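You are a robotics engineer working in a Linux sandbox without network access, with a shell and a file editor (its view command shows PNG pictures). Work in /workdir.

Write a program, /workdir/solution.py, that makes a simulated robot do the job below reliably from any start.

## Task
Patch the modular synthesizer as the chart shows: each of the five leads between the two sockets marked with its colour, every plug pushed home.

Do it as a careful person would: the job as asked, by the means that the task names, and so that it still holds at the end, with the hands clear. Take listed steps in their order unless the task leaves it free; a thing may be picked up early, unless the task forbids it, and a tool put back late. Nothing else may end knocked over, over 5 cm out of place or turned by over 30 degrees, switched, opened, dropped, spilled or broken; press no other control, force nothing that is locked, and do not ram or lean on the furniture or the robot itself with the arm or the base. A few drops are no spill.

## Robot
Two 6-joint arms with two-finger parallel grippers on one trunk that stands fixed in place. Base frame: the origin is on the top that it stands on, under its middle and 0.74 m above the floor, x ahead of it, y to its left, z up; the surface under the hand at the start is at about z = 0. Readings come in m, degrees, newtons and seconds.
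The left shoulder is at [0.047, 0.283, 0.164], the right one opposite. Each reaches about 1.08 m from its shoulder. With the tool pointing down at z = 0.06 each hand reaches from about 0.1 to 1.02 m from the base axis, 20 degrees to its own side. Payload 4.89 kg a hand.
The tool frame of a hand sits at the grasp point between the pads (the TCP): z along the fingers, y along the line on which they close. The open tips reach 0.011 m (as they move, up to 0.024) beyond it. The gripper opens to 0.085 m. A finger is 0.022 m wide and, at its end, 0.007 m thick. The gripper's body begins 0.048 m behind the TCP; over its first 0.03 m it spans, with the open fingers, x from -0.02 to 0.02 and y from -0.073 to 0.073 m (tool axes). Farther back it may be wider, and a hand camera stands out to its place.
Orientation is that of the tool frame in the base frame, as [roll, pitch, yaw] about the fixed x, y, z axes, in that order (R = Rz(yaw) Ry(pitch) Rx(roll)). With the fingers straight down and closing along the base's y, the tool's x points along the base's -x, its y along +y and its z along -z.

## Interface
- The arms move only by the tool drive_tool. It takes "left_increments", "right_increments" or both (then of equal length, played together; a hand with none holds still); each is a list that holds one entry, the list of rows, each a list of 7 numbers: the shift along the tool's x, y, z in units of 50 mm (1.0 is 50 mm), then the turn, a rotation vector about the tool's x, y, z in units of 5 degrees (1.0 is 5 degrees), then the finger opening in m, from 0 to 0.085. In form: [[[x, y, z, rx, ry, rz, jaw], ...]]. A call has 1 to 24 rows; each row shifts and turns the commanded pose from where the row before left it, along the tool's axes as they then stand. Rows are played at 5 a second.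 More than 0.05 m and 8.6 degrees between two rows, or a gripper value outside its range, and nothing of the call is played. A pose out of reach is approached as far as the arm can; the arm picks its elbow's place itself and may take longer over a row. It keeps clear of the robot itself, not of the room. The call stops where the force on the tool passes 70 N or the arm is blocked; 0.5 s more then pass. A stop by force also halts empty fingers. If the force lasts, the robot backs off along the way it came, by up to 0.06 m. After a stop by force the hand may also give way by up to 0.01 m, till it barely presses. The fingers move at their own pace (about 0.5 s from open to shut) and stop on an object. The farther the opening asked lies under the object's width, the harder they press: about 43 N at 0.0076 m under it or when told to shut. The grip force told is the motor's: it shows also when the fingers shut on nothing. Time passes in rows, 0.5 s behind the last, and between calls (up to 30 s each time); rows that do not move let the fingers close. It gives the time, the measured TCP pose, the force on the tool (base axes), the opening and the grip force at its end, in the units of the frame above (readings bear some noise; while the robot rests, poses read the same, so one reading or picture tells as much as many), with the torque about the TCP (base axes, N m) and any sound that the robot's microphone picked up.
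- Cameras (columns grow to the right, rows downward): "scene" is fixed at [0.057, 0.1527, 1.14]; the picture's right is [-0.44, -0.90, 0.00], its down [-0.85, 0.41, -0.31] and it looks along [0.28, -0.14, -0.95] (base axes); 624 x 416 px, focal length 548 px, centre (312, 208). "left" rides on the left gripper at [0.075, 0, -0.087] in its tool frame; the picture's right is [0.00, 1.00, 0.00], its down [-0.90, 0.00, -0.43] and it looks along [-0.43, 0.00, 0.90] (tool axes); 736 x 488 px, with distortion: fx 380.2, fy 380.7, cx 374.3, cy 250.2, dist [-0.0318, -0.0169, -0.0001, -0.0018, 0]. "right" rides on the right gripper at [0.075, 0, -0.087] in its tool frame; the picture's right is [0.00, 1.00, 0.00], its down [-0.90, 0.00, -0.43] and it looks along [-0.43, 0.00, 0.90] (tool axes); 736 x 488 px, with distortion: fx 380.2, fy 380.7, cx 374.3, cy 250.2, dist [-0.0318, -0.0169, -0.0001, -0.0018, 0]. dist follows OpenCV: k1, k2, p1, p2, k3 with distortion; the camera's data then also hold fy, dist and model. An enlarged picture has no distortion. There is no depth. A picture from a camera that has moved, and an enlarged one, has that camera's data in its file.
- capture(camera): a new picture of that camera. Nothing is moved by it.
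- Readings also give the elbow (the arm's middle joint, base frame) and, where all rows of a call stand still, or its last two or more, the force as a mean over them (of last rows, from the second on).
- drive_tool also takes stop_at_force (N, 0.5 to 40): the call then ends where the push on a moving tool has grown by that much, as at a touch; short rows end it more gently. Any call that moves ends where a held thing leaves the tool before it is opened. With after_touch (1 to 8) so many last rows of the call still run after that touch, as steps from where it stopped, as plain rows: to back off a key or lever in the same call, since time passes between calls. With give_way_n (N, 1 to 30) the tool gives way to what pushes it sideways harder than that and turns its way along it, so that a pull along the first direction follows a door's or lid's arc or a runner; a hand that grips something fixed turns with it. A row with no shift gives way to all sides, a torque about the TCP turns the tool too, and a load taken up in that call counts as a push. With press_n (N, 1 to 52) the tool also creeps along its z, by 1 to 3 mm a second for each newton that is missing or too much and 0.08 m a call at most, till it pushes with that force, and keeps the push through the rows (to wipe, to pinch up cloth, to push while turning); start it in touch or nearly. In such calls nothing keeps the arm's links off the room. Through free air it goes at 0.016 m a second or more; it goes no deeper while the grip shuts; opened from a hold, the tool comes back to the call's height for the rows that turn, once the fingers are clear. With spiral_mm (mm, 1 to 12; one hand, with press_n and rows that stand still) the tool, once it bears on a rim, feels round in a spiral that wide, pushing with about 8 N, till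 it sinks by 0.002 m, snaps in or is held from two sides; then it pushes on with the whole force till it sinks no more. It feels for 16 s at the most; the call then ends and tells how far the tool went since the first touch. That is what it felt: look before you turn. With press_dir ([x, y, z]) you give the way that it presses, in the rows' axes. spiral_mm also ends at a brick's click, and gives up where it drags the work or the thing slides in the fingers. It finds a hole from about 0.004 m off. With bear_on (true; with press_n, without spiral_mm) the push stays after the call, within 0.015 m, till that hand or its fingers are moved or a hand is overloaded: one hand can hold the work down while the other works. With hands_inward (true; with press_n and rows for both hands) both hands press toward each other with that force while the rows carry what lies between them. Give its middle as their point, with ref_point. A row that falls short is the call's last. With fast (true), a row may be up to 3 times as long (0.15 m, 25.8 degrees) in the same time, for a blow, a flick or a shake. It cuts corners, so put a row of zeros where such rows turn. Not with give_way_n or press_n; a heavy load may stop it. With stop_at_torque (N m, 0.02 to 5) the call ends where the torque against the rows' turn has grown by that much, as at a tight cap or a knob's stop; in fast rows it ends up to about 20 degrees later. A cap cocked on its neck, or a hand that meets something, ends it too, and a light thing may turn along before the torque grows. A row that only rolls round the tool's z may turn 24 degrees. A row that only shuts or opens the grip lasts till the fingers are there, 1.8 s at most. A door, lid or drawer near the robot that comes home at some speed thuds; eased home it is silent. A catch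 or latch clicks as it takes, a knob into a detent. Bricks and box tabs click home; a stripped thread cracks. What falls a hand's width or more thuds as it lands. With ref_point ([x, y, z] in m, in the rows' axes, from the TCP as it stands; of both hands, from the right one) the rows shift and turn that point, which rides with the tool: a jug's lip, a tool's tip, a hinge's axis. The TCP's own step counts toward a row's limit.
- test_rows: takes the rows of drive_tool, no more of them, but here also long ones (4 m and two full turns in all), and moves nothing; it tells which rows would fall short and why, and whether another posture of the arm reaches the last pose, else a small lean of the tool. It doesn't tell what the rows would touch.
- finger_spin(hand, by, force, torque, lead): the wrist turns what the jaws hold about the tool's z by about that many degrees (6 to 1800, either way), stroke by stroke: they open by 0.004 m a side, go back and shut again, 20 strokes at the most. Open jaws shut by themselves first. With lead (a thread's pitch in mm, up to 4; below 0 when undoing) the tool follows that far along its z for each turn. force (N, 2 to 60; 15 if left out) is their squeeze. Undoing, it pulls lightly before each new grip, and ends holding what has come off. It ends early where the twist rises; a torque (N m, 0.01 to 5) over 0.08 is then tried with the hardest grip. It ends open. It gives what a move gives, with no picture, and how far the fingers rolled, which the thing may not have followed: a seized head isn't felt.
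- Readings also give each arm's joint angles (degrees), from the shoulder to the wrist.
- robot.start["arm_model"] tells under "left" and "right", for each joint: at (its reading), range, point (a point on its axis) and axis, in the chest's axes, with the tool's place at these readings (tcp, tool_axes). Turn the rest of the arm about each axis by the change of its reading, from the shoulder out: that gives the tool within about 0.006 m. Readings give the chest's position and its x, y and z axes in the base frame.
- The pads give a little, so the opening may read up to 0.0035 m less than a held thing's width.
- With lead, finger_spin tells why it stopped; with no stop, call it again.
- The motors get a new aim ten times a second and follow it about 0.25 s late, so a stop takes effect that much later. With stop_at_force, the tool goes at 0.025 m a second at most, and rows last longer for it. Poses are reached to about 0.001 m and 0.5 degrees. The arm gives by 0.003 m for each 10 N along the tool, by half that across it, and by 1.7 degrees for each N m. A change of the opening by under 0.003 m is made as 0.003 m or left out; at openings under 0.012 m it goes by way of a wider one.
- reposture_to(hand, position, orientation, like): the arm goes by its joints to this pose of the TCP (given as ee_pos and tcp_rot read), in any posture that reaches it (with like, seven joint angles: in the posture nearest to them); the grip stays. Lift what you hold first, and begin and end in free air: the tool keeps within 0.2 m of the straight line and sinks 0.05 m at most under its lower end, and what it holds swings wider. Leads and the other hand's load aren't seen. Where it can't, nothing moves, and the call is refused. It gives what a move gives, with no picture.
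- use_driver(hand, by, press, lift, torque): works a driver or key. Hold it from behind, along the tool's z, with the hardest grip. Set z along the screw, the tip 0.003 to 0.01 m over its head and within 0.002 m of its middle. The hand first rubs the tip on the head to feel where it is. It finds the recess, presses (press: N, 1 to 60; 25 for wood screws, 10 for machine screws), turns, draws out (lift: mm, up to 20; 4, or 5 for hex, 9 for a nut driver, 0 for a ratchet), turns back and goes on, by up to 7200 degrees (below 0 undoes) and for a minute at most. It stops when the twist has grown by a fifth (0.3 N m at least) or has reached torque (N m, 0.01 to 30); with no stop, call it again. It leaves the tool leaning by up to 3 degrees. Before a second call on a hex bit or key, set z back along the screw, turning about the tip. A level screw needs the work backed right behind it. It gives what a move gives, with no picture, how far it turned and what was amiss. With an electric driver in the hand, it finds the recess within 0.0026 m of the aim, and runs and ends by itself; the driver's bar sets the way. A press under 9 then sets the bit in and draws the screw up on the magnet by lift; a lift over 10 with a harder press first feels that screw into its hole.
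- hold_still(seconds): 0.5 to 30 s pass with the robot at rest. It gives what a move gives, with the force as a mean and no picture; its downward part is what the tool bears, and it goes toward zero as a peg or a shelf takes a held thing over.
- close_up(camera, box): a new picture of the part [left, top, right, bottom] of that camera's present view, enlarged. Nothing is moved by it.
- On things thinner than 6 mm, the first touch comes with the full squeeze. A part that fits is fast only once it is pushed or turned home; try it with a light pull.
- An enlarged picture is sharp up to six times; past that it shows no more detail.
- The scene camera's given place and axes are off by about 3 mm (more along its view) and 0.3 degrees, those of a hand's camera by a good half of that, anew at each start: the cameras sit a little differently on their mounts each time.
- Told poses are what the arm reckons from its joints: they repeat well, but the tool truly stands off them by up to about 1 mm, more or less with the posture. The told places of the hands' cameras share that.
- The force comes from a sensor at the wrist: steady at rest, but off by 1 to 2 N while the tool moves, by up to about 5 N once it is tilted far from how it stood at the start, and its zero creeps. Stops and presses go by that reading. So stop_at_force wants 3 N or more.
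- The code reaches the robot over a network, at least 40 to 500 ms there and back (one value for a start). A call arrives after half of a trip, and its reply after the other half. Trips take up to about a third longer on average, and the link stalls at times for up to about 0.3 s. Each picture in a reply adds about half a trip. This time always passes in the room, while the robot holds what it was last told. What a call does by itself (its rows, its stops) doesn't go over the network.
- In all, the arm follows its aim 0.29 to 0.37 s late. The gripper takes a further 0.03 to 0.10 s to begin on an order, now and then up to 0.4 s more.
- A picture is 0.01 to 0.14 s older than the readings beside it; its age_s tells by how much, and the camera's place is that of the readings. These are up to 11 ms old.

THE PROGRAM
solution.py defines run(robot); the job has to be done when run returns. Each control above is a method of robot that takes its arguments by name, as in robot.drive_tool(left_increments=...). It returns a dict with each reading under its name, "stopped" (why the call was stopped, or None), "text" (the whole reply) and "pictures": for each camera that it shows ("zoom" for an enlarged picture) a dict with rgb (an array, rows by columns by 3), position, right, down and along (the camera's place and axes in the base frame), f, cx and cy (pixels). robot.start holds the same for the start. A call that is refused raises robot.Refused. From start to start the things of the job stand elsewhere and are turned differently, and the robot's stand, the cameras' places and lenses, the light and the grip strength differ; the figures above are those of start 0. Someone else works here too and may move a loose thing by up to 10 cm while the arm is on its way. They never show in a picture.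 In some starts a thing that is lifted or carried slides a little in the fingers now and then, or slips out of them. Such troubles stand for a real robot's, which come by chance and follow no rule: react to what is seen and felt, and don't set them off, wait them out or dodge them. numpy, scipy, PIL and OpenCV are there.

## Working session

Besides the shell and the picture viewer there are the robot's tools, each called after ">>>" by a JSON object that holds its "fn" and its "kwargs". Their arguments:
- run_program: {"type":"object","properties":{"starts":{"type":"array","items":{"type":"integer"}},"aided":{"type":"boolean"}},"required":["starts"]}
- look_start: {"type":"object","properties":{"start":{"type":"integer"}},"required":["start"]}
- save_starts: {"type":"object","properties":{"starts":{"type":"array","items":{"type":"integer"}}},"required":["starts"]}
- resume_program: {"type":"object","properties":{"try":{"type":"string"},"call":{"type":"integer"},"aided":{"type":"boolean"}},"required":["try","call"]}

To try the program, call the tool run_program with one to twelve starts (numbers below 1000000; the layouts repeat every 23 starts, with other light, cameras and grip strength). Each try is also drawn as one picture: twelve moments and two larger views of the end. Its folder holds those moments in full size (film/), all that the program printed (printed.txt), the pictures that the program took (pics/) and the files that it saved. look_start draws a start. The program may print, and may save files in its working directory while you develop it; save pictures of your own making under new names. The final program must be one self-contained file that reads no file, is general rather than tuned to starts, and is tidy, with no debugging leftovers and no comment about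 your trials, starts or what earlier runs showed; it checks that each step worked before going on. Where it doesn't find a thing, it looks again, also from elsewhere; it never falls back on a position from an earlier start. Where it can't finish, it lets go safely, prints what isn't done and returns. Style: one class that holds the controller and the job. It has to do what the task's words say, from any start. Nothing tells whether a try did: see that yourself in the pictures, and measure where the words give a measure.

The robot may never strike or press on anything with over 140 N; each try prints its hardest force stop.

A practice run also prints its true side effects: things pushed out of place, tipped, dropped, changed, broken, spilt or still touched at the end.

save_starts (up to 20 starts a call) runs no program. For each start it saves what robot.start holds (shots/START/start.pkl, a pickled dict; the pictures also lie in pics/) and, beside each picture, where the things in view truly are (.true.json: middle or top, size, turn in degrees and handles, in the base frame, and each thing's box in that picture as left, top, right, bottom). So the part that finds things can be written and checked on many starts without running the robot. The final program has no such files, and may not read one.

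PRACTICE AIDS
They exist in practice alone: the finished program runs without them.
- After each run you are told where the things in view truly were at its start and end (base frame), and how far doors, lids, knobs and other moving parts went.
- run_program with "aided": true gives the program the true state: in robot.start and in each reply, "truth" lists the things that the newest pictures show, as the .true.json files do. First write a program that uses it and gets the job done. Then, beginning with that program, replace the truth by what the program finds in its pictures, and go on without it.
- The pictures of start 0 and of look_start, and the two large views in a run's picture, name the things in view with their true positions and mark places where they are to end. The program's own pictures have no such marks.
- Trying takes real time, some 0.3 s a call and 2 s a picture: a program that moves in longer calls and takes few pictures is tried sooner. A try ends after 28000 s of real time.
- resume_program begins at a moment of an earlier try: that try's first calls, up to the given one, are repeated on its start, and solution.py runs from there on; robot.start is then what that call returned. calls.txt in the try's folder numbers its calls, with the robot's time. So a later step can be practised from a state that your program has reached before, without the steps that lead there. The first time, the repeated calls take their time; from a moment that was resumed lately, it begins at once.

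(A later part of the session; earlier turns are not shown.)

View /workdir/pics/ends_063.png

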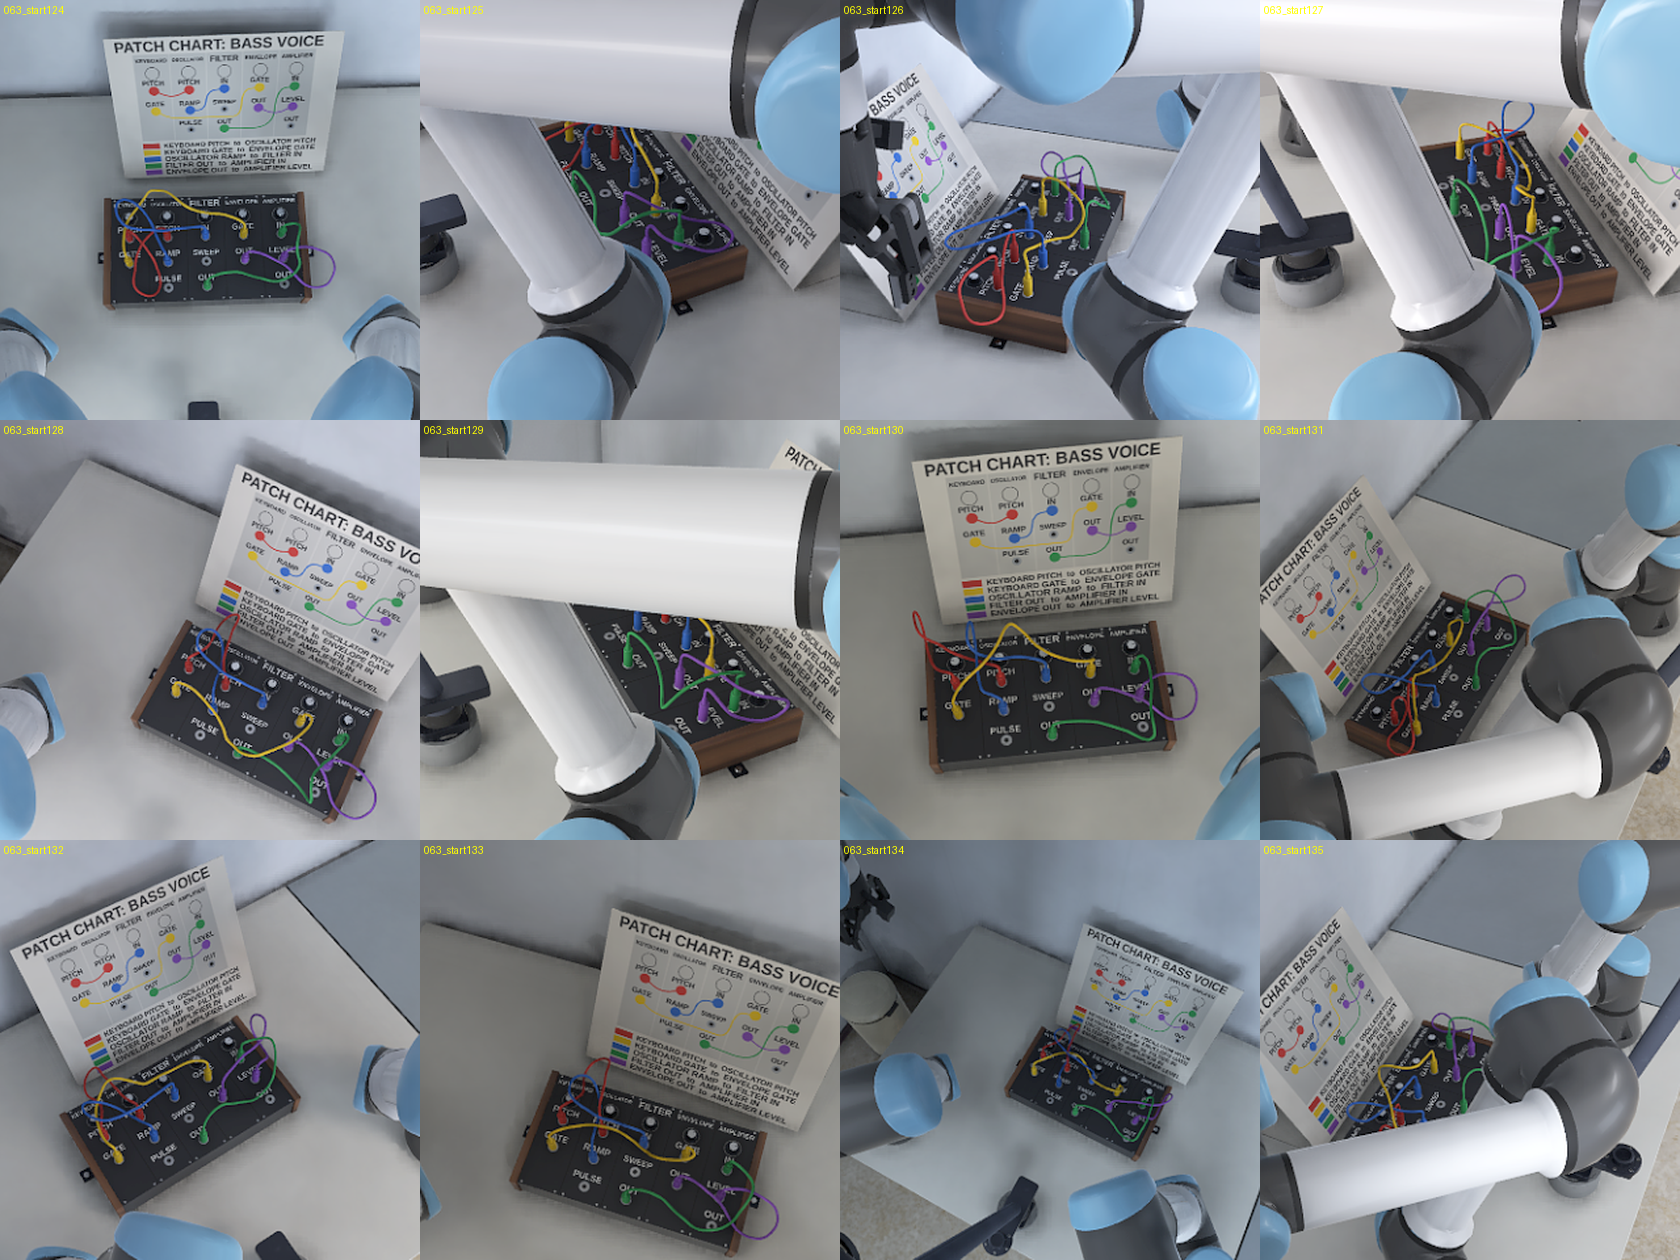

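>>> {"fn": "run_program", "kwargs": {"starts": [136,137,161,162,163,164,165,166,167,168,169]}}

```text
start 136: the program ran to its end; ended at 1640 s after 716 calls; force stops 0; side effects: none; picture: runs/064_start136/film.png
truly, at the start (base frame, m): red patch lead middle [0.208, 0.253, 0.003]; red patch plug middle [0.136, 0.145, 0.007], turned 10.0 degrees; red patch plug middle [0.18, 0.126, 0.007], turned 145.0 degrees; yellow patch lead middle [0.323, 0.412, 0.003]; yellow patch plug middle [0.319, 0.283, 0.007], turned 28.0 degrees; yellow patch plug middle [0.367, 0.29, 0.007], turned -178.0 degrees; blue patch lead middle [0.373, -0.446, 0.004]; blue patch plug middle [0.349, -0.318, 0.007], turned -16.0 degrees; blue patch plug middle [0.397, -0.318, 0.007], turned 46.0 degrees; green patch lead middle [0.414, 0.366, 0.003]; green patch plug middle [0.419, 0.236, 0.007], turned 142.0 degrees; green patch plug middle [0.466, 0.247, 0.007], turned 159.0 degrees; purple patch lead middle [0.422, -0.4, 0.004]; purple patch plug middle [0.446, -0.272, 0.007], turned 161.0 degrees; purple patch plug middle [0.49, -0.289, 0.007], turned 158.0 degrees; patch chart middle [0.626, -0.025, 0.133], turned -89.0 degrees
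truly, at the end (base frame, m): red patch lead middle [0.401, 0.168, 0.111]; red patch plug middle [0.387, 0.059, 0.066], turned 155.0 degrees; red patch plug middle [0.387, 0.133, 0.066], turned -132.0 degrees; yellow patch lead middle [0.393, 0.025, 0.136]; yellow patch plug middle [0.337, 0.133, 0.066], turned -11.0 degrees; yellow patch plug middle [0.387, -0.089, 0.066], turned 67.0 degrees; blue patch lead middle [0.389, 0.084, 0.126]; blue patch plug middle [0.337, 0.059, 0.066], turned -132.0 degrees; blue patch plug middle [0.387, -0.015, 0.066], turned 164.0 degrees; green patch lead middle [0.37, -0.06, 0.117]; green patch plug middle [0.287, -0.015, 0.066], turned -75.0 degrees; green patch plug middle [0.387, -0.163, 0.066], turned 69.0 degrees; purple patch lead middle [0.33, -0.186, 0.098]; purple patch plug middle [0.337, -0.089, 0.066], turned 94.0 degrees; purple patch plug middle [0.337, -0.163, 0.066], turned 144.0 degrees

start 137: the program ran to its end; ended at 1788 s after 744 calls; force stops 0; side effects: none; picture: runs/064_start137/film.png
truly, at the start (base frame, m): red patch plug middle [0.238, 0.346, 0.007], turned 139.0 degrees; yellow patch lead middle [0.359, 0.466, 0.005]; yellow patch plug middle [0.326, 0.342, 0.007], turned 162.0 degrees; yellow patch plug middle [0.372, 0.35, 0.009], turned -11.0 degrees; blue patch lead middle [0.282, -0.367, 0.003]; blue patch plug middle [0.275, -0.237, 0.007], turned -18.0 degrees; blue patch plug middle [0.323, -0.244, 0.007], turned -170.0 degrees; green patch lead middle [0.455, 0.433, 0.003]; green patch plug middle [0.437, 0.304, 0.007], turned 131.0 degrees; green patch plug middle [0.485, 0.306, 0.007], turned 148.0 degrees; purple patch lead middle [0.466, -0.393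, 0.003]; purple patch plug middle [0.413, -0.275, 0.007], turned -9.0 degrees; purple patch plug middle [0.46, -0.264, 0.007], turned -4.0 degrees; patch chart middle [0.579, 0.035, 0.133], turned -90.0 degrees
truly, at the end (base frame, m): red patch lead middle [0.398, 0.15, 0.094]; red patch plug middle [0.337, 0.183, 0.066], turned 17.0 degrees; red patch plug middle [0.337, 0.109, 0.066], turned -144.0 degrees; yellow patch lead middle [0.336, 0.077, 0.111]; yellow patch plug middle [0.337, -0.039, 0.066], turned -49.0 degrees; yellow patch plug middle [0.287, 0.183, 0.066], turned -41.0 degrees; blue patch lead middle [0.326, 0.125, 0.15]; blue patch plug middle [0.337, 0.035, 0.066], turned -43.0 degrees; blue patch plug middle [0.287, 0.109, 0.066], turned -101.0 degrees; green patch lead middle [0.263, -0.088, 0.105]; green patch plug middle [0.337, -0.113, 0.066], turned -173.0 degrees; green patch plug middle [0.237, 0.035, 0.066], turned -165.0 degrees; purple patch lead middle [0.291, -0.137, 0.097]; purple patch plug middle [0.287, -0.039, 0.066], turned -147.0 degrees; purple patch plug middle [0.287, -0.113, 0.066], turned 133.0 degrees

start 161: the program ran to its end; ended at 1609 s after 662 calls; force stops 0; side effects: none; picture: runs/064_start161/film.png
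truly, at the start (base frame, m): red patch lead middle [0.225, 0.267, 0.003]; red patch plug middle [0.186, 0.143, 0.007], turned 26.0 degrees; red patch plug middle [0.233, 0.137, 0.007], turned 161.0 degrees; yellow patch lead middle [0.315, 0.361, 0.003]; yellow patch plug middle [0.268, 0.241, 0.007], turned 8.0 degrees; blue patch lead middle [0.193, -0.329, 0.003]; blue patch plug middle [0.167, -0.202, 0.007], turned -140.0 degrees; green patch lead middle [0.563, 0.398, 0.003]; green patch plug middle [0.488, 0.293, 0.007], turned 104.0 degrees; green patch plug middle [0.531, 0.272, 0.007], turned 121.0 degrees; purple patch lead middle [0.431, -0.383, 0.003]; purple patch plug middle [0.401, -0.257, 0.007], turned -20.0 degrees; purple patch plug middle [0.449, -0.255, 0.007], turned -14.0 degrees; patch chart middle [0.625, -0.023, 0.133], turned -90.0 degrees
truly, at the end (base frame, m): red patch lead middle [0.433, 0.139, 0.14]; red patch plug middle [0.387, 0.133, 0.066], turned -110.0 degrees; red patch plug middle [0.387, 0.059, 0.066], turned -3.0 degrees; yellow patch lead middle [0.392, 0.027, 0.137]; yellow patch plug middle [0.337, 0.133, 0.066], turned -17.0 degrees; yellow patch plug middle [0.387, -0.089, 0.066], turned 70.0 degrees; blue patch lead middle [0.401, 0.066, 0.138]; blue patch plug middle [0.337, 0.059, 0.066], turned -133.0 degrees; blue patch plug middle [0.387, -0.015, 0.066], turned -143.0 degrees; green patch lead middle [0.304, -0.119, 0.141]; green patch plug middle [0.287, -0.015, 0.066], turned 16.0 degrees; green patch plug middle [0.387, -0.163, 0.066], turned 80.0 degrees; purple patch lead middle [0.372, -0.178, 0.097]; purple patch plug middle [0.337, -0.163, 0.066], turned 84.0 degrees; purple patch plug middle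 [0.337, -0.089, 0.066], turned -70.0 degrees

start 162: the program ran to its end; ended at 1664 s after 706 calls; force stops 0; side effects: none; picture: runs/064_start162/film.png
truly, at the start (base frame, m): red patch lead middle [0.089, 0.234, 0.003]; yellow patch lead middle [0.446, 0.399, 0.006]; yellow patch plug middle [0.364, 0.302, 0.007], turned -25.0 degrees; yellow patch plug middle [0.403, 0.274, 0.007], turned -46.0 degrees; blue patch lead middle [0.241, -0.35, 0.003]; blue patch plug middle [0.233, -0.22, 0.007], turned -148.0 degrees; green patch lead middle [0.479, 0.393, 0.005]; green patch plug middle [0.512, 0.267, 0.007], turned -157.0 degrees; green patch plug middle [0.563, 0.292, 0.007], turned -152.0 degrees; purple patch lead middle [0.449, -0.444, 0.003]; purple patch plug middle [0.359, -0.35, 0.007], turned 11.0 degrees; purple patch plug middle [0.399, -0.324, 0.007], turned 16.0 degrees; patch chart middle [0.624, -0.019, 0.133], turned -92.0 degrees
truly, at the end (base frame, m): red patch lead middle [0.358, 0.15, 0.097]; red patch plug middle [0.387, 0.059, 0.066], turned 179.0 degrees; red patch plug middle [0.387, 0.133, 0.066], turned -92.0 degrees; yellow patch lead middle [0.328, -0.003, 0.12]; yellow patch plug middle [0.387, -0.089, 0.066], turned 130.0 degrees; yellow patch plug middle [0.337, 0.133, 0.066], turned -156.0 degrees; blue patch lead middle [0.394, 0.074, 0.13]; blue patch plug middle [0.337, 0.059, 0.066], turned -128.0 degrees; blue patch plug middle [0.387, -0.015, 0.066], turned -105.0 degrees; green patch lead middle [0.299, -0.132, 0.113]; green patch plug middle [0.287, -0.015, 0.066], turned 8.0 degrees; green patch plug middle [0.387, -0.163, 0.066], turned 69.0 degrees; purple patch lead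 middle [0.324, -0.187, 0.098]; purple patch plug middle [0.337, -0.089, 0.066], turned -149.0 degrees; purple patch plug middle [0.337, -0.163, 0.066], turned 120.0 degrees

start 163: the program ran to its end; ended at 1452 s after 672 calls; force stops 0; side effects: none; picture: runs/064_start163/film.png
truly, at the start (base frame, m): red patch lead middle [0.27, 0.351, 0.003]; red patch plug middle [0.204, 0.239, 0.007], turned 13.0 degrees; red patch plug middle [0.249, 0.223, 0.007], turned 148.0 degrees; yellow patch lead middle [0.406, 0.418, 0.003]; yellow patch plug middle [0.371, 0.293, 0.007], turned 15.0 degrees; yellow patch plug middle [0.419, 0.289, 0.007], turned 168.0 degrees; blue patch lead middle [0.233, -0.415, 0.003]; blue patch plug middle [0.166, -0.304, 0.007], turned 11.0 degrees; blue patch plug middle [0.211, -0.287, 0.007], turned -142.0 degrees; green patch lead middle [0.553, 0.382, 0.003]; green patch plug middle [0.526, 0.255, 0.007], turned 127.0 degrees; green patch plug middle [0.574, 0.254, 0.007], turned 145.0 degrees; purple patch lead middle [0.523, -0.445, 0.003]; purple patch plug middle [0.432, -0.352, 0.007], turned 11.0 degrees; purple patch plug middle [0.472, -0.325, 0.007], turned 16.0 degrees; patch chart middle [0.628, -0.03, 0.133], turned -87.0 degrees
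truly, at the end (base frame, m): red patch lead middle [0.43, 0.144, 0.11]; red patch plug middle [0.387, 0.133, 0.066], turned -105.0 degrees; red patch plug middle [0.387, 0.059, 0.066], turned -4.0 degrees; yellow patch lead middle [0.398, 0.035, 0.126]; yellow patch plug middle [0.387, -0.089, 0.066], turned -175.0 degrees; yellow patch plug middle [0.337, 0.133, 0.066], turned -153.0 degrees; blue patch lead middle [0.398, 0.069, 0.139]; blue patch plug middle [0.337, 0.059, 0.066], turned -123.0 degrees; blue patch plug middle [0.387, -0.015, 0.066], turned -113.0 degrees; green patch lead middle [0.32, -0.133, 0.111]; green patch plug middle [0.387, -0.163, 0.066], turned 128.0 degrees; green patch plug middle [0.287, -0.015, 0.066], turned -89.0 degrees; purple patch lead middle [0.373, -0.179, 0.116]; purple patch plug middle [0.337, -0.163, 0.066], turned 90.0 degrees; purple patch plug middle [0.337, -0.089, 0.066], turned 6.0 degrees

start 164: the program ran to its end; ended at 1721 s after 758 calls; force stops 0; side effects: none; picture: runs/064_start164/film.png
truly, at the start (base frame, m): red patch lead middle [0.171, 0.248, 0.003]; red patch plug middle [0.106, 0.136, 0.007], turned 13.0 degrees; red patch plug middle [0.151, 0.12, 0.007], turned 148.0 degrees; yellow patch lead middle [0.39, 0.399, 0.003]; yellow patch plug middle [0.355, 0.274, 0.007], turned 14.0 degrees; yellow patch plug middle [0.403, 0.27, 0.007], turned 168.0 degrees; blue patch lead middle [0.221, -0.422, 0.003]; blue patch plug middle [0.248, -0.295, 0.007], turned -32.0 degrees; blue patch plug middle [0.292, -0.313, 0.007], turned 175.0 degrees; green patch lead middle [0.485, 0.354, 0.003]; green patch plug middle [0.453, 0.229, 0.007], turned 125.0 degrees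; green patch plug middle [0.5, 0.226, 0.007], turned 142.0 degrees; purple patch lead middle [0.47, -0.394, 0.003]; purple patch plug middle [0.409, -0.279, 0.007], turned -5.0 degrees; purple patch plug middle [0.455, -0.265, 0.007], turned 0.0 degrees; patch chart middle [0.634, 0.104, 0.133], turned -90.0 degrees
truly, at the end (base frame, m): red patch lead middle [0.45, 0.099, 0.107]; red patch plug middle [0.387, 0.133, 0.066], turned 57.0 degrees; red patch plug middle [0.387, 0.059, 0.066], turned 139.0 degrees; yellow patch lead middle [0.393, 0.031, 0.131]; yellow patch plug middle [0.337, 0.133, 0.066], turned -53.0 degrees; yellow patch plug middle [0.387, -0.089, 0.066], turned 56.0 degrees; blue patch lead middle [0.405, 0.068, 0.118]; blue patch plug middle [0.337, 0.059, 0.066], turned -126.0 degrees; blue patch plug middle [0.387, -0.015, 0.066], turned -113.0 degrees; green patch lead middle [0.301, -0.132, 0.112]; green patch plug middle [0.287, -0.015, 0.066], turned 14.0 degrees; green patch plug middle [0.387, -0.163, 0.066], turned 77.0 degrees; purple patch lead middle [0.376, -0.175, 0.111]; purple patch plug middle [0.337, -0.163, 0.066], turned 91.0 degrees; purple patch plug middle [0.337, -0.089, 0.066], turned 24.0 degrees

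start 165: the program ran to its end; ended at 1516 s after 688 calls; force stops 0; side effects: none; picture: runs/064_start165/film.png
truly, at the start (base frame, m): red patch plug middle [0.239, 0.186, 0.007], turned 158.0 degrees; yellow patch lead middle [0.345, 0.398, 0.003]; yellow patch plug middle [0.352, 0.269, 0.007], turned 33.0 degrees; yellow patch plug middle [0.398, 0.28, 0.007], turned -174.0 degrees; blue patch lead middle [0.295, -0.458, 0.003]; blue patch plug middle [0.28, -0.329, 0.007], turned -14.0 degrees; blue patch plug middle [0.328, -0.333, 0.007], turned -166.0 degrees; green patch lead middle [0.588, 0.391, 0.003]; green patch plug middle [0.522, 0.28, 0.007], turned 108.0 degrees; green patch plug middle [0.567, 0.263, 0.007], turned 126.0 degrees; purple patch lead middle [0.447, -0.443, 0.003]; purple patch plug middle [0.382, -0.331, 0.007], turned -3.0 degrees; purple patch plug middle [0.427, -0.315, 0.007], turned 2.0 degrees; patch chart middle [0.615, -0.044, 0.133], turned -89.0 degrees
truly, at the end (base frame, m): red patch lead middle [0.435, 0.141, 0.126]; red patch plug middle [0.387, 0.133, 0.066], turned -106.0 degrees; red patch plug middle [0.387, 0.059, 0.066], turned -7.0 degrees; yellow patch lead middle [0.383, 0.011, 0.124]; yellow patch plug middle [0.337, 0.133, 0.066], turned 98.0 degrees; yellow patch plug middle [0.387, -0.089, 0.066], turned 66.0 degrees; blue patch lead middle [0.383, 0.081, 0.118]; blue patch plug middle [0.337, 0.059, 0.066], turned -136.0 degrees; blue patch plug middle [0.387, -0.015, 0.066], turned -123.0 degrees; green patch lead middle [0.312, -0.139, 0.106]; green patch plug middle [0.387, -0.163, 0.066], turned 129.0 degrees; green patch plug middle [0.287, -0.015, 0.066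], turned -172.0 degrees; purple patch lead middle [0.34, -0.188, 0.098]; purple patch plug middle [0.337, -0.089, 0.066], turned -156.0 degrees; purple patch plug middle [0.337, -0.163, 0.066], turned 136.0 degrees

start 166: the program ran to its end; ended at 1555 s after 666 calls; force stops 0; side effects: none; picture: runs/064_start166/film.png
truly, at the start (base frame, m): red patch lead middle [0.224, 0.353, 0.003]; red patch plug middle [0.173, 0.234, 0.007], turned 134.0 degrees; yellow patch lead middle [0.396, 0.376, 0.003]; yellow patch plug middle [0.305, 0.281, 0.007], turned -14.0 degrees; yellow patch plug middle [0.348, 0.257, 0.007], turned 136.0 degrees; blue patch lead middle [0.21, -0.298, 0.003]; blue patch plug middle [0.117, -0.207, 0.007], turned 25.0 degrees; blue patch plug middle [0.157, -0.18, 0.007], turned -127.0 degrees; green patch lead middle [0.488, 0.386, 0.003]; green patch plug middle [0.45, 0.264, 0.007], turned 39.0 degrees; green patch plug middle [0.497, 0.255, 0.007], turned 141.0 degrees; purple patch lead middle [0.396, -0.424, 0.003]; purple patch plug middle [0.336, -0.309, 0.007], turned -6.0 degrees; purple patch plug middle [0.382, -0.295, 0.007], turned 0.0 degrees; patch chart middle [0.543, -0.015, 0.133], turned -93.0 degrees
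truly, at the end (base frame, m): red patch lead middle [0.398, 0.101, 0.091]; red patch plug middle [0.337, 0.133, 0.066], turned 50.0 degrees; red patch plug middle [0.337, 0.059, 0.066], turned -116.0 degrees; yellow patch lead middle [0.355, 0.032, 0.128]; yellow patch plug middle [0.337, -0.089, 0.066], turned 168.0 degrees; yellow patch plug middle [0.287, 0.133, 0.066], turned -140.0 degrees; blue patch lead middle [0.351, 0.065, 0.141]; blue patch plug middle [0.287, 0.059, 0.066], turned -120.0 degrees; blue patch plug middle [0.337, -0.015, 0.066], turned -105.0 degrees; green patch lead middle [0.252, -0.124, 0.138]; green patch plug middle [0.237, -0.015, 0.066], turned 9.0 degrees; green patch plug middle [0.337, -0.163, 0.066], turned 71.0 degrees; purple patch lead middle [0.353, -0.147, 0.111]; purple patch plug middle [0.287, -0.089, 0.066], turned 164.0 degrees; purple patch plug middle [0.287, -0.163, 0.066], turned 121.0 degrees

start 167: the program ran to its end; ended at 1554 s after 709 calls; force stops 0; side effects: none; picture: runs/064_start167/film.png
truly, at the start (base frame, m): red patch lead middle [0.21, 0.294, 0.003]; red patch plug middle [0.15, 0.179, 0.007], turned 16.0 degrees; red patch plug middle [0.195, 0.165, 0.007], turned 151.0 degrees; yellow patch lead middle [0.367, 0.405, 0.004]; yellow patch plug middle [0.339, 0.273, 0.007], turned 100.0 degrees; yellow patch plug middle [0.382, 0.284, 0.007], turned -88.0 degrees; blue patch lead middle [0.253, -0.301, 0.003]; blue patch plug middle [0.168, -0.202, 0.007], turned 20.0 degrees; blue patch plug middle [0.21, -0.178, 0.007], turned -132.0 degrees; green patch lead middle [0.437, 0.366, 0.005]; green patch plug middle [0.473, 0.235, 0.007], turned 7.0 degrees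; purple patch lead middle [0.344, -0.434, 0.003]; purple patch plug middle [0.323, -0.306, 0.007], turned -27.0 degrees; purple patch plug middle [0.371, -0.307, 0.007], turned -20.0 degrees; patch chart middle [0.624, 0.066, 0.133], turned -90.0 degrees
truly, at the end (base frame, m): red patch lead middle [0.377, 0.157, 0.097]; red patch plug middle [0.387, 0.059, 0.066], turned 171.0 degrees; red patch plug middle [0.387, 0.133, 0.066], turned -116.0 degrees; yellow patch lead middle [0.337, 0.005, 0.112]; yellow patch plug middle [0.387, -0.089, 0.066], turned 128.0 degrees; yellow patch plug middle [0.337, 0.133, 0.066], turned -114.0 degrees; blue patch lead middle [0.38, 0.079, 0.137]; blue patch plug middle [0.337, 0.059, 0.066], turned -117.0 degrees; blue patch plug middle [0.387, -0.015, 0.066], turned -77.0 degrees; green patch lead middle [0.305, -0.119, 0.141]; green patch plug middle [0.287, -0.015, 0.066], turned 21.0 degrees; green patch plug middle [0.387, -0.163, 0.066], turned 88.0 degrees; purple patch lead middle [0.332, -0.188, 0.098]; purple patch plug middle [0.337, -0.089, 0.066], turned -153.0 degrees; purple patch plug middle [0.337, -0.163, 0.066], turned 124.0 degrees

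start 168: the program ran to its end; ended at 1489 s after 685 calls; force stops 0; side effects: none; picture: runs/064_start168/film.png
truly, at the start (base frame, m): red patch lead middle [0.189, 0.272, 0.003]; red patch plug middle [0.154, 0.147, 0.007], turned 28.0 degrees; red patch plug middle [0.202, 0.142, 0.007], turned 163.0 degrees; yellow patch lead middle [0.353, 0.39, 0.003]; yellow patch plug middle [0.33, 0.262, 0.007], turned 20.0 degrees; yellow patch plug middle [0.378, 0.262, 0.007], turned 173.0 degrees; blue patch lead middle [0.223, -0.383, 0.003]; blue patch plug middle [0.132, -0.291, 0.007], turned 24.0 degrees; blue patch plug middle [0.172, -0.264, 0.007], turned -128.0 degrees; green patch lead middle [0.518, 0.35, 0.003]; green patch plug middle [0.456, 0.237, 0.007], turned 110.0 degrees; green patch plug middle [0.501, 0.222, 0.007], turned 128.0 degrees; purple patch lead middle [0.48, -0.38, 0.003]; purple patch plug middle [0.519, -0.256, 0.007], turned -51.0 degrees; purple patch plug middle [0.561, -0.279, 0.007], turned -46.0 degrees; patch chart middle [0.64, 0.059, 0.133], turned -90.0 degrees
truly, at the end (base frame, m): red patch lead middle [0.386, 0.157, 0.099]; red patch plug middle [0.387, 0.059, 0.066], turned 156.0 degrees; red patch plug middle [0.387, 0.133, 0.066], turned -133.0 degrees; yellow patch lead middle [0.366, 0.004, 0.104]; yellow patch plug middle [0.337, 0.133, 0.066], turned 92.0 degrees; yellow patch plug middle [0.387, -0.089, 0.066], turned 67.0 degrees; blue patch lead middle [0.397, 0.066, 0.148]; blue patch plug middle [0.337, 0.059, 0.066], turned -114.0 degrees; blue patch plug middle [0.387, -0.015, 0.066], turned -51.0 degrees; green patch lead middle [0.301, -0.126, 0.128]; green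 patch plug middle [0.287, -0.015, 0.066], turned 22.0 degrees; green patch plug middle [0.387, -0.163, 0.066], turned 73.0 degrees; purple patch lead middle [0.373, -0.179, 0.111]; purple patch plug middle [0.337, -0.163, 0.066], turned 91.0 degrees; purple patch plug middle [0.337, -0.089, 0.066], turned -9.0 degrees

start 169: the program ran to its end; ended at 1788 s after 745 calls; force stops 0; side effects: none; picture: runs/064_start169/film.png
truly, at the start (base frame, m): red patch lead middle [0.235, 0.349, 0.003]; red patch plug middle [0.233, 0.219, 0.007], turned 43.0 degrees; red patch plug middle [0.281, 0.227, 0.007], turned 178.0 degrees; yellow patch lead middle [0.341, 0.415, 0.003]; yellow patch plug middle [0.333, 0.286, 0.007], turned 26.0 degrees; yellow patch plug middle [0.381, 0.292, 0.007], turned -180.0 degrees; blue patch lead middle [0.305, -0.466, 0.005]; blue patch plug middle [0.273, -0.34, 0.007], turned -176.0 degrees; blue patch plug middle [0.332, -0.335, 0.007], turned -180.0 degrees; green patch lead middle [0.56, 0.379, 0.003]; green patch plug middle [0.486, 0.273, 0.007], turned 105.0 degrees; green patch plug middle [0.53, 0.253, 0.007], turned 122.0 degrees; purple patch lead middle [0.36, -0.406, 0.003]; purple patch plug middle [0.393, -0.286, 0.007], turned 157.0 degrees; purple patch plug middle [0.444, -0.299, 0.007], turned -54.0 degrees; patch chart middle [0.613, -0.028, 0.133], turned -91.0 degrees
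truly, at the end (base frame, m): red patch lead middle [0.449, 0.099, 0.093]; red patch plug middle [0.387, 0.133, 0.066], turned 36.0 degrees; red patch plug middle [0.387, 0.059, 0.066], turned -133.0 degrees; yellow patch lead middle [0.382, 0.018, 0.116]; yellow patch plug middle [0.337, 0.133, 0.066], turned 95.0 degrees; yellow patch plug middle [0.387, -0.089, 0.066], turned 60.0 degrees; blue patch lead middle [0.408, 0.066, 0.114]; blue patch plug middle [0.337, 0.059, 0.066], turned -132.0 degrees; blue patch plug middle [0.387, -0.015, 0.066], turned -120.0 degrees; green patch lead middle [0.295, -0.13, 0.119]; green patch plug middle [0.287, -0.015, 0.066], turned -33.0 degrees; green patch plug middle [0.387, -0.163, 0.066], turned 80.0 degrees; purple patch lead middle [0.378, -0.174, 0.106]; purple patch plug middle [0.337, -0.163, 0.066], turned 99.0 degrees; purple patch plug middle [0.337, -0.089, 0.066], turned 4.0 degrees
```

```bash
cd /workdir; cat runs/064_start*/printed.txt | wc -c; for d in runs/063_start* runs/064_start*; do cmp -s solution.py $d/solution.py || echo "differs: $d"; done; grep -nE '^(import|from|class) |open\(|truth|imwrite|pickle|print\(' solution.py; python3 - <<'E'
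import glob
from PIL import Image, ImageDraw
fs=[sorted(glob.glob(d+'/film/*.png'))[-1] for d in sorted(glob.glob('runs/064_start*'))]
W,H=420,420
m=Image.new('RGB',(4*W,3*H))
for i,f in enumerate(fs):
    im=Image.open(f).convert('RGB'); w,h=im.size
    c=im.crop((int(w*.25),0,int(w*.25)+int(h*.8),int(h*.8))).resize((W,H),Image.LANCZOS).point(lambda v:min(255,int(255*(v/255)**0.7)))
    ImageDraw.Draw(c).text((4,4),f.split('/')[1],fill='yellow')
    m.paste(c,((i%4)*W,(i//4)*H))
m.save('pics/ends_064.png')
E
```

```text
0
6:import itertools
7:from types import SimpleNamespace as Record
9:import cv2
10:import numpy as np
11:from scipy.ndimage import gaussian_filter1d, map_coordinates
12:from scipy.optimize import least_squares
13:from scipy.spatial.distance import cdist
14:from scipy.spatial.transform import Rotation
139:class Patcher:
1828:            print(f"Not patched: {', '.join(undone)} ({self.trouble}).")
1830:            print(f"The hands are not clear ({self.trouble}).")
```

View /workdir/pics/ends_064.png

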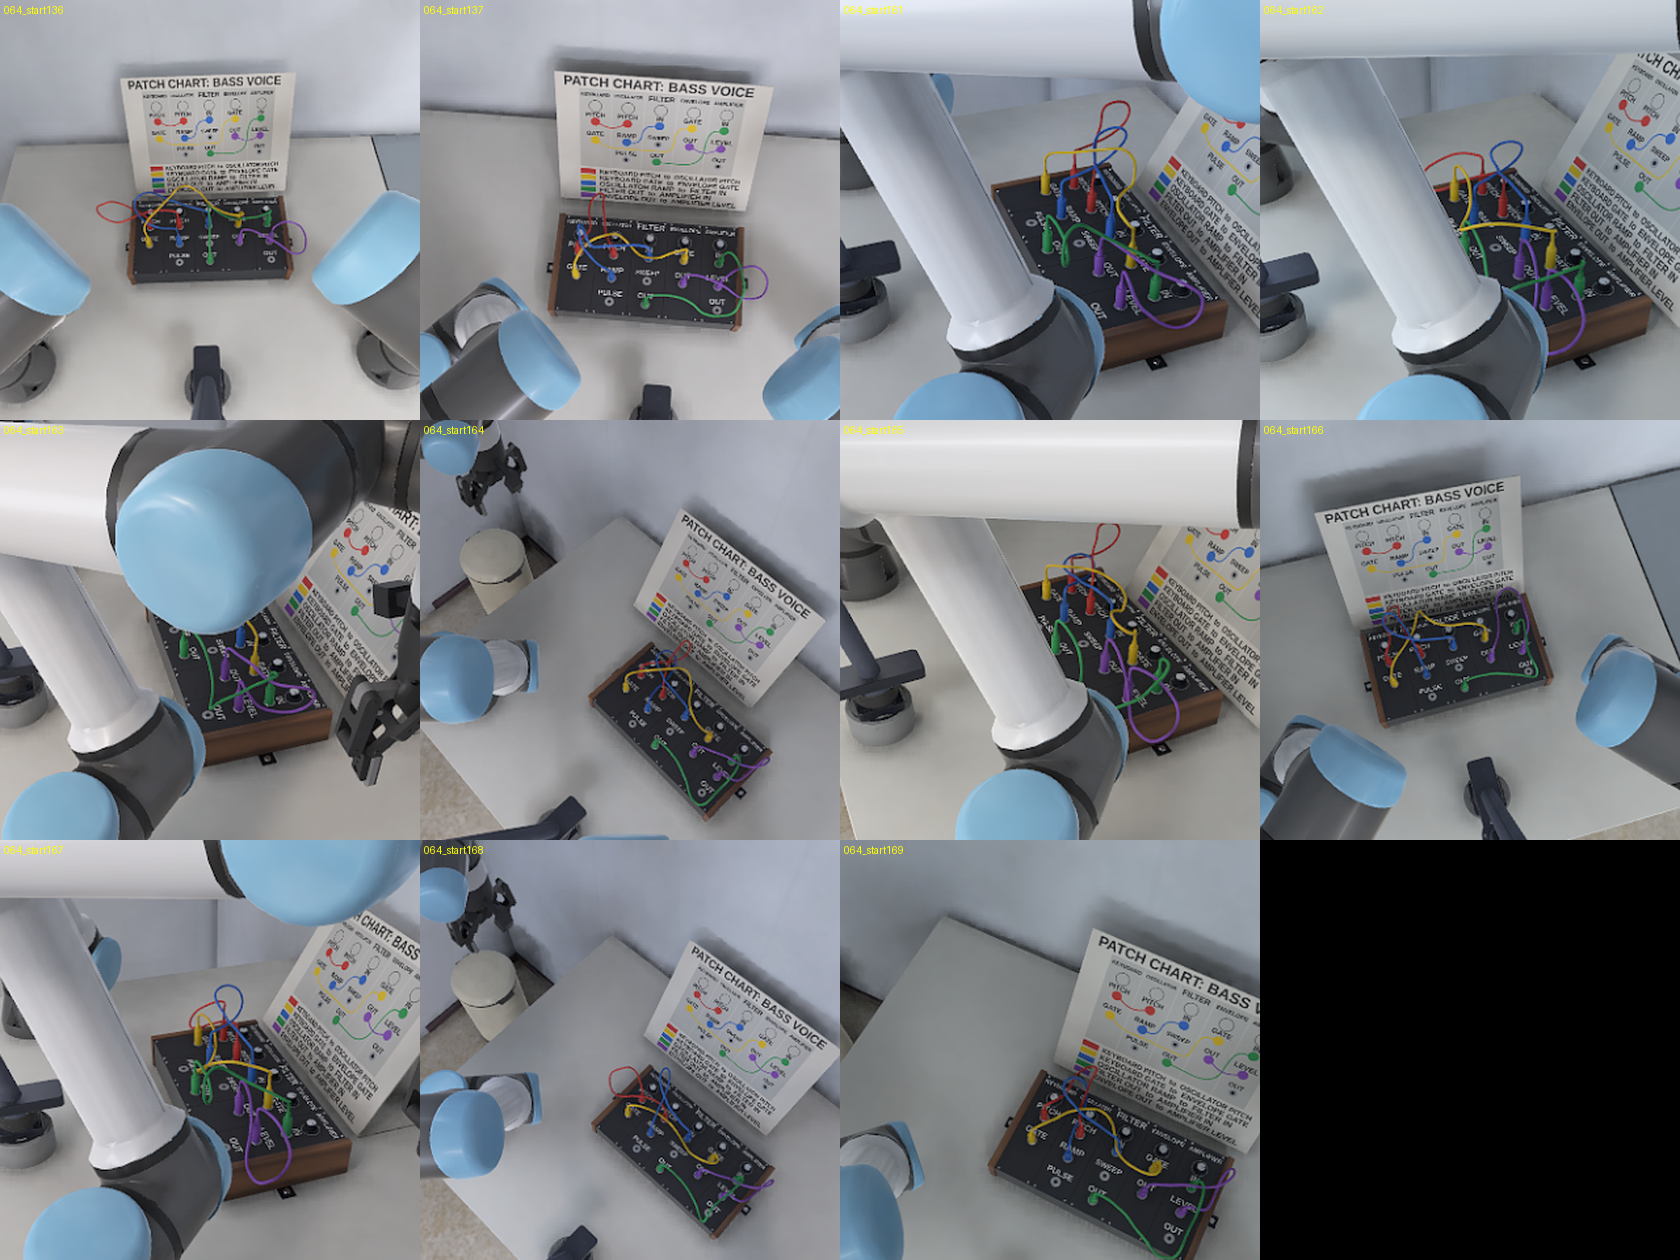

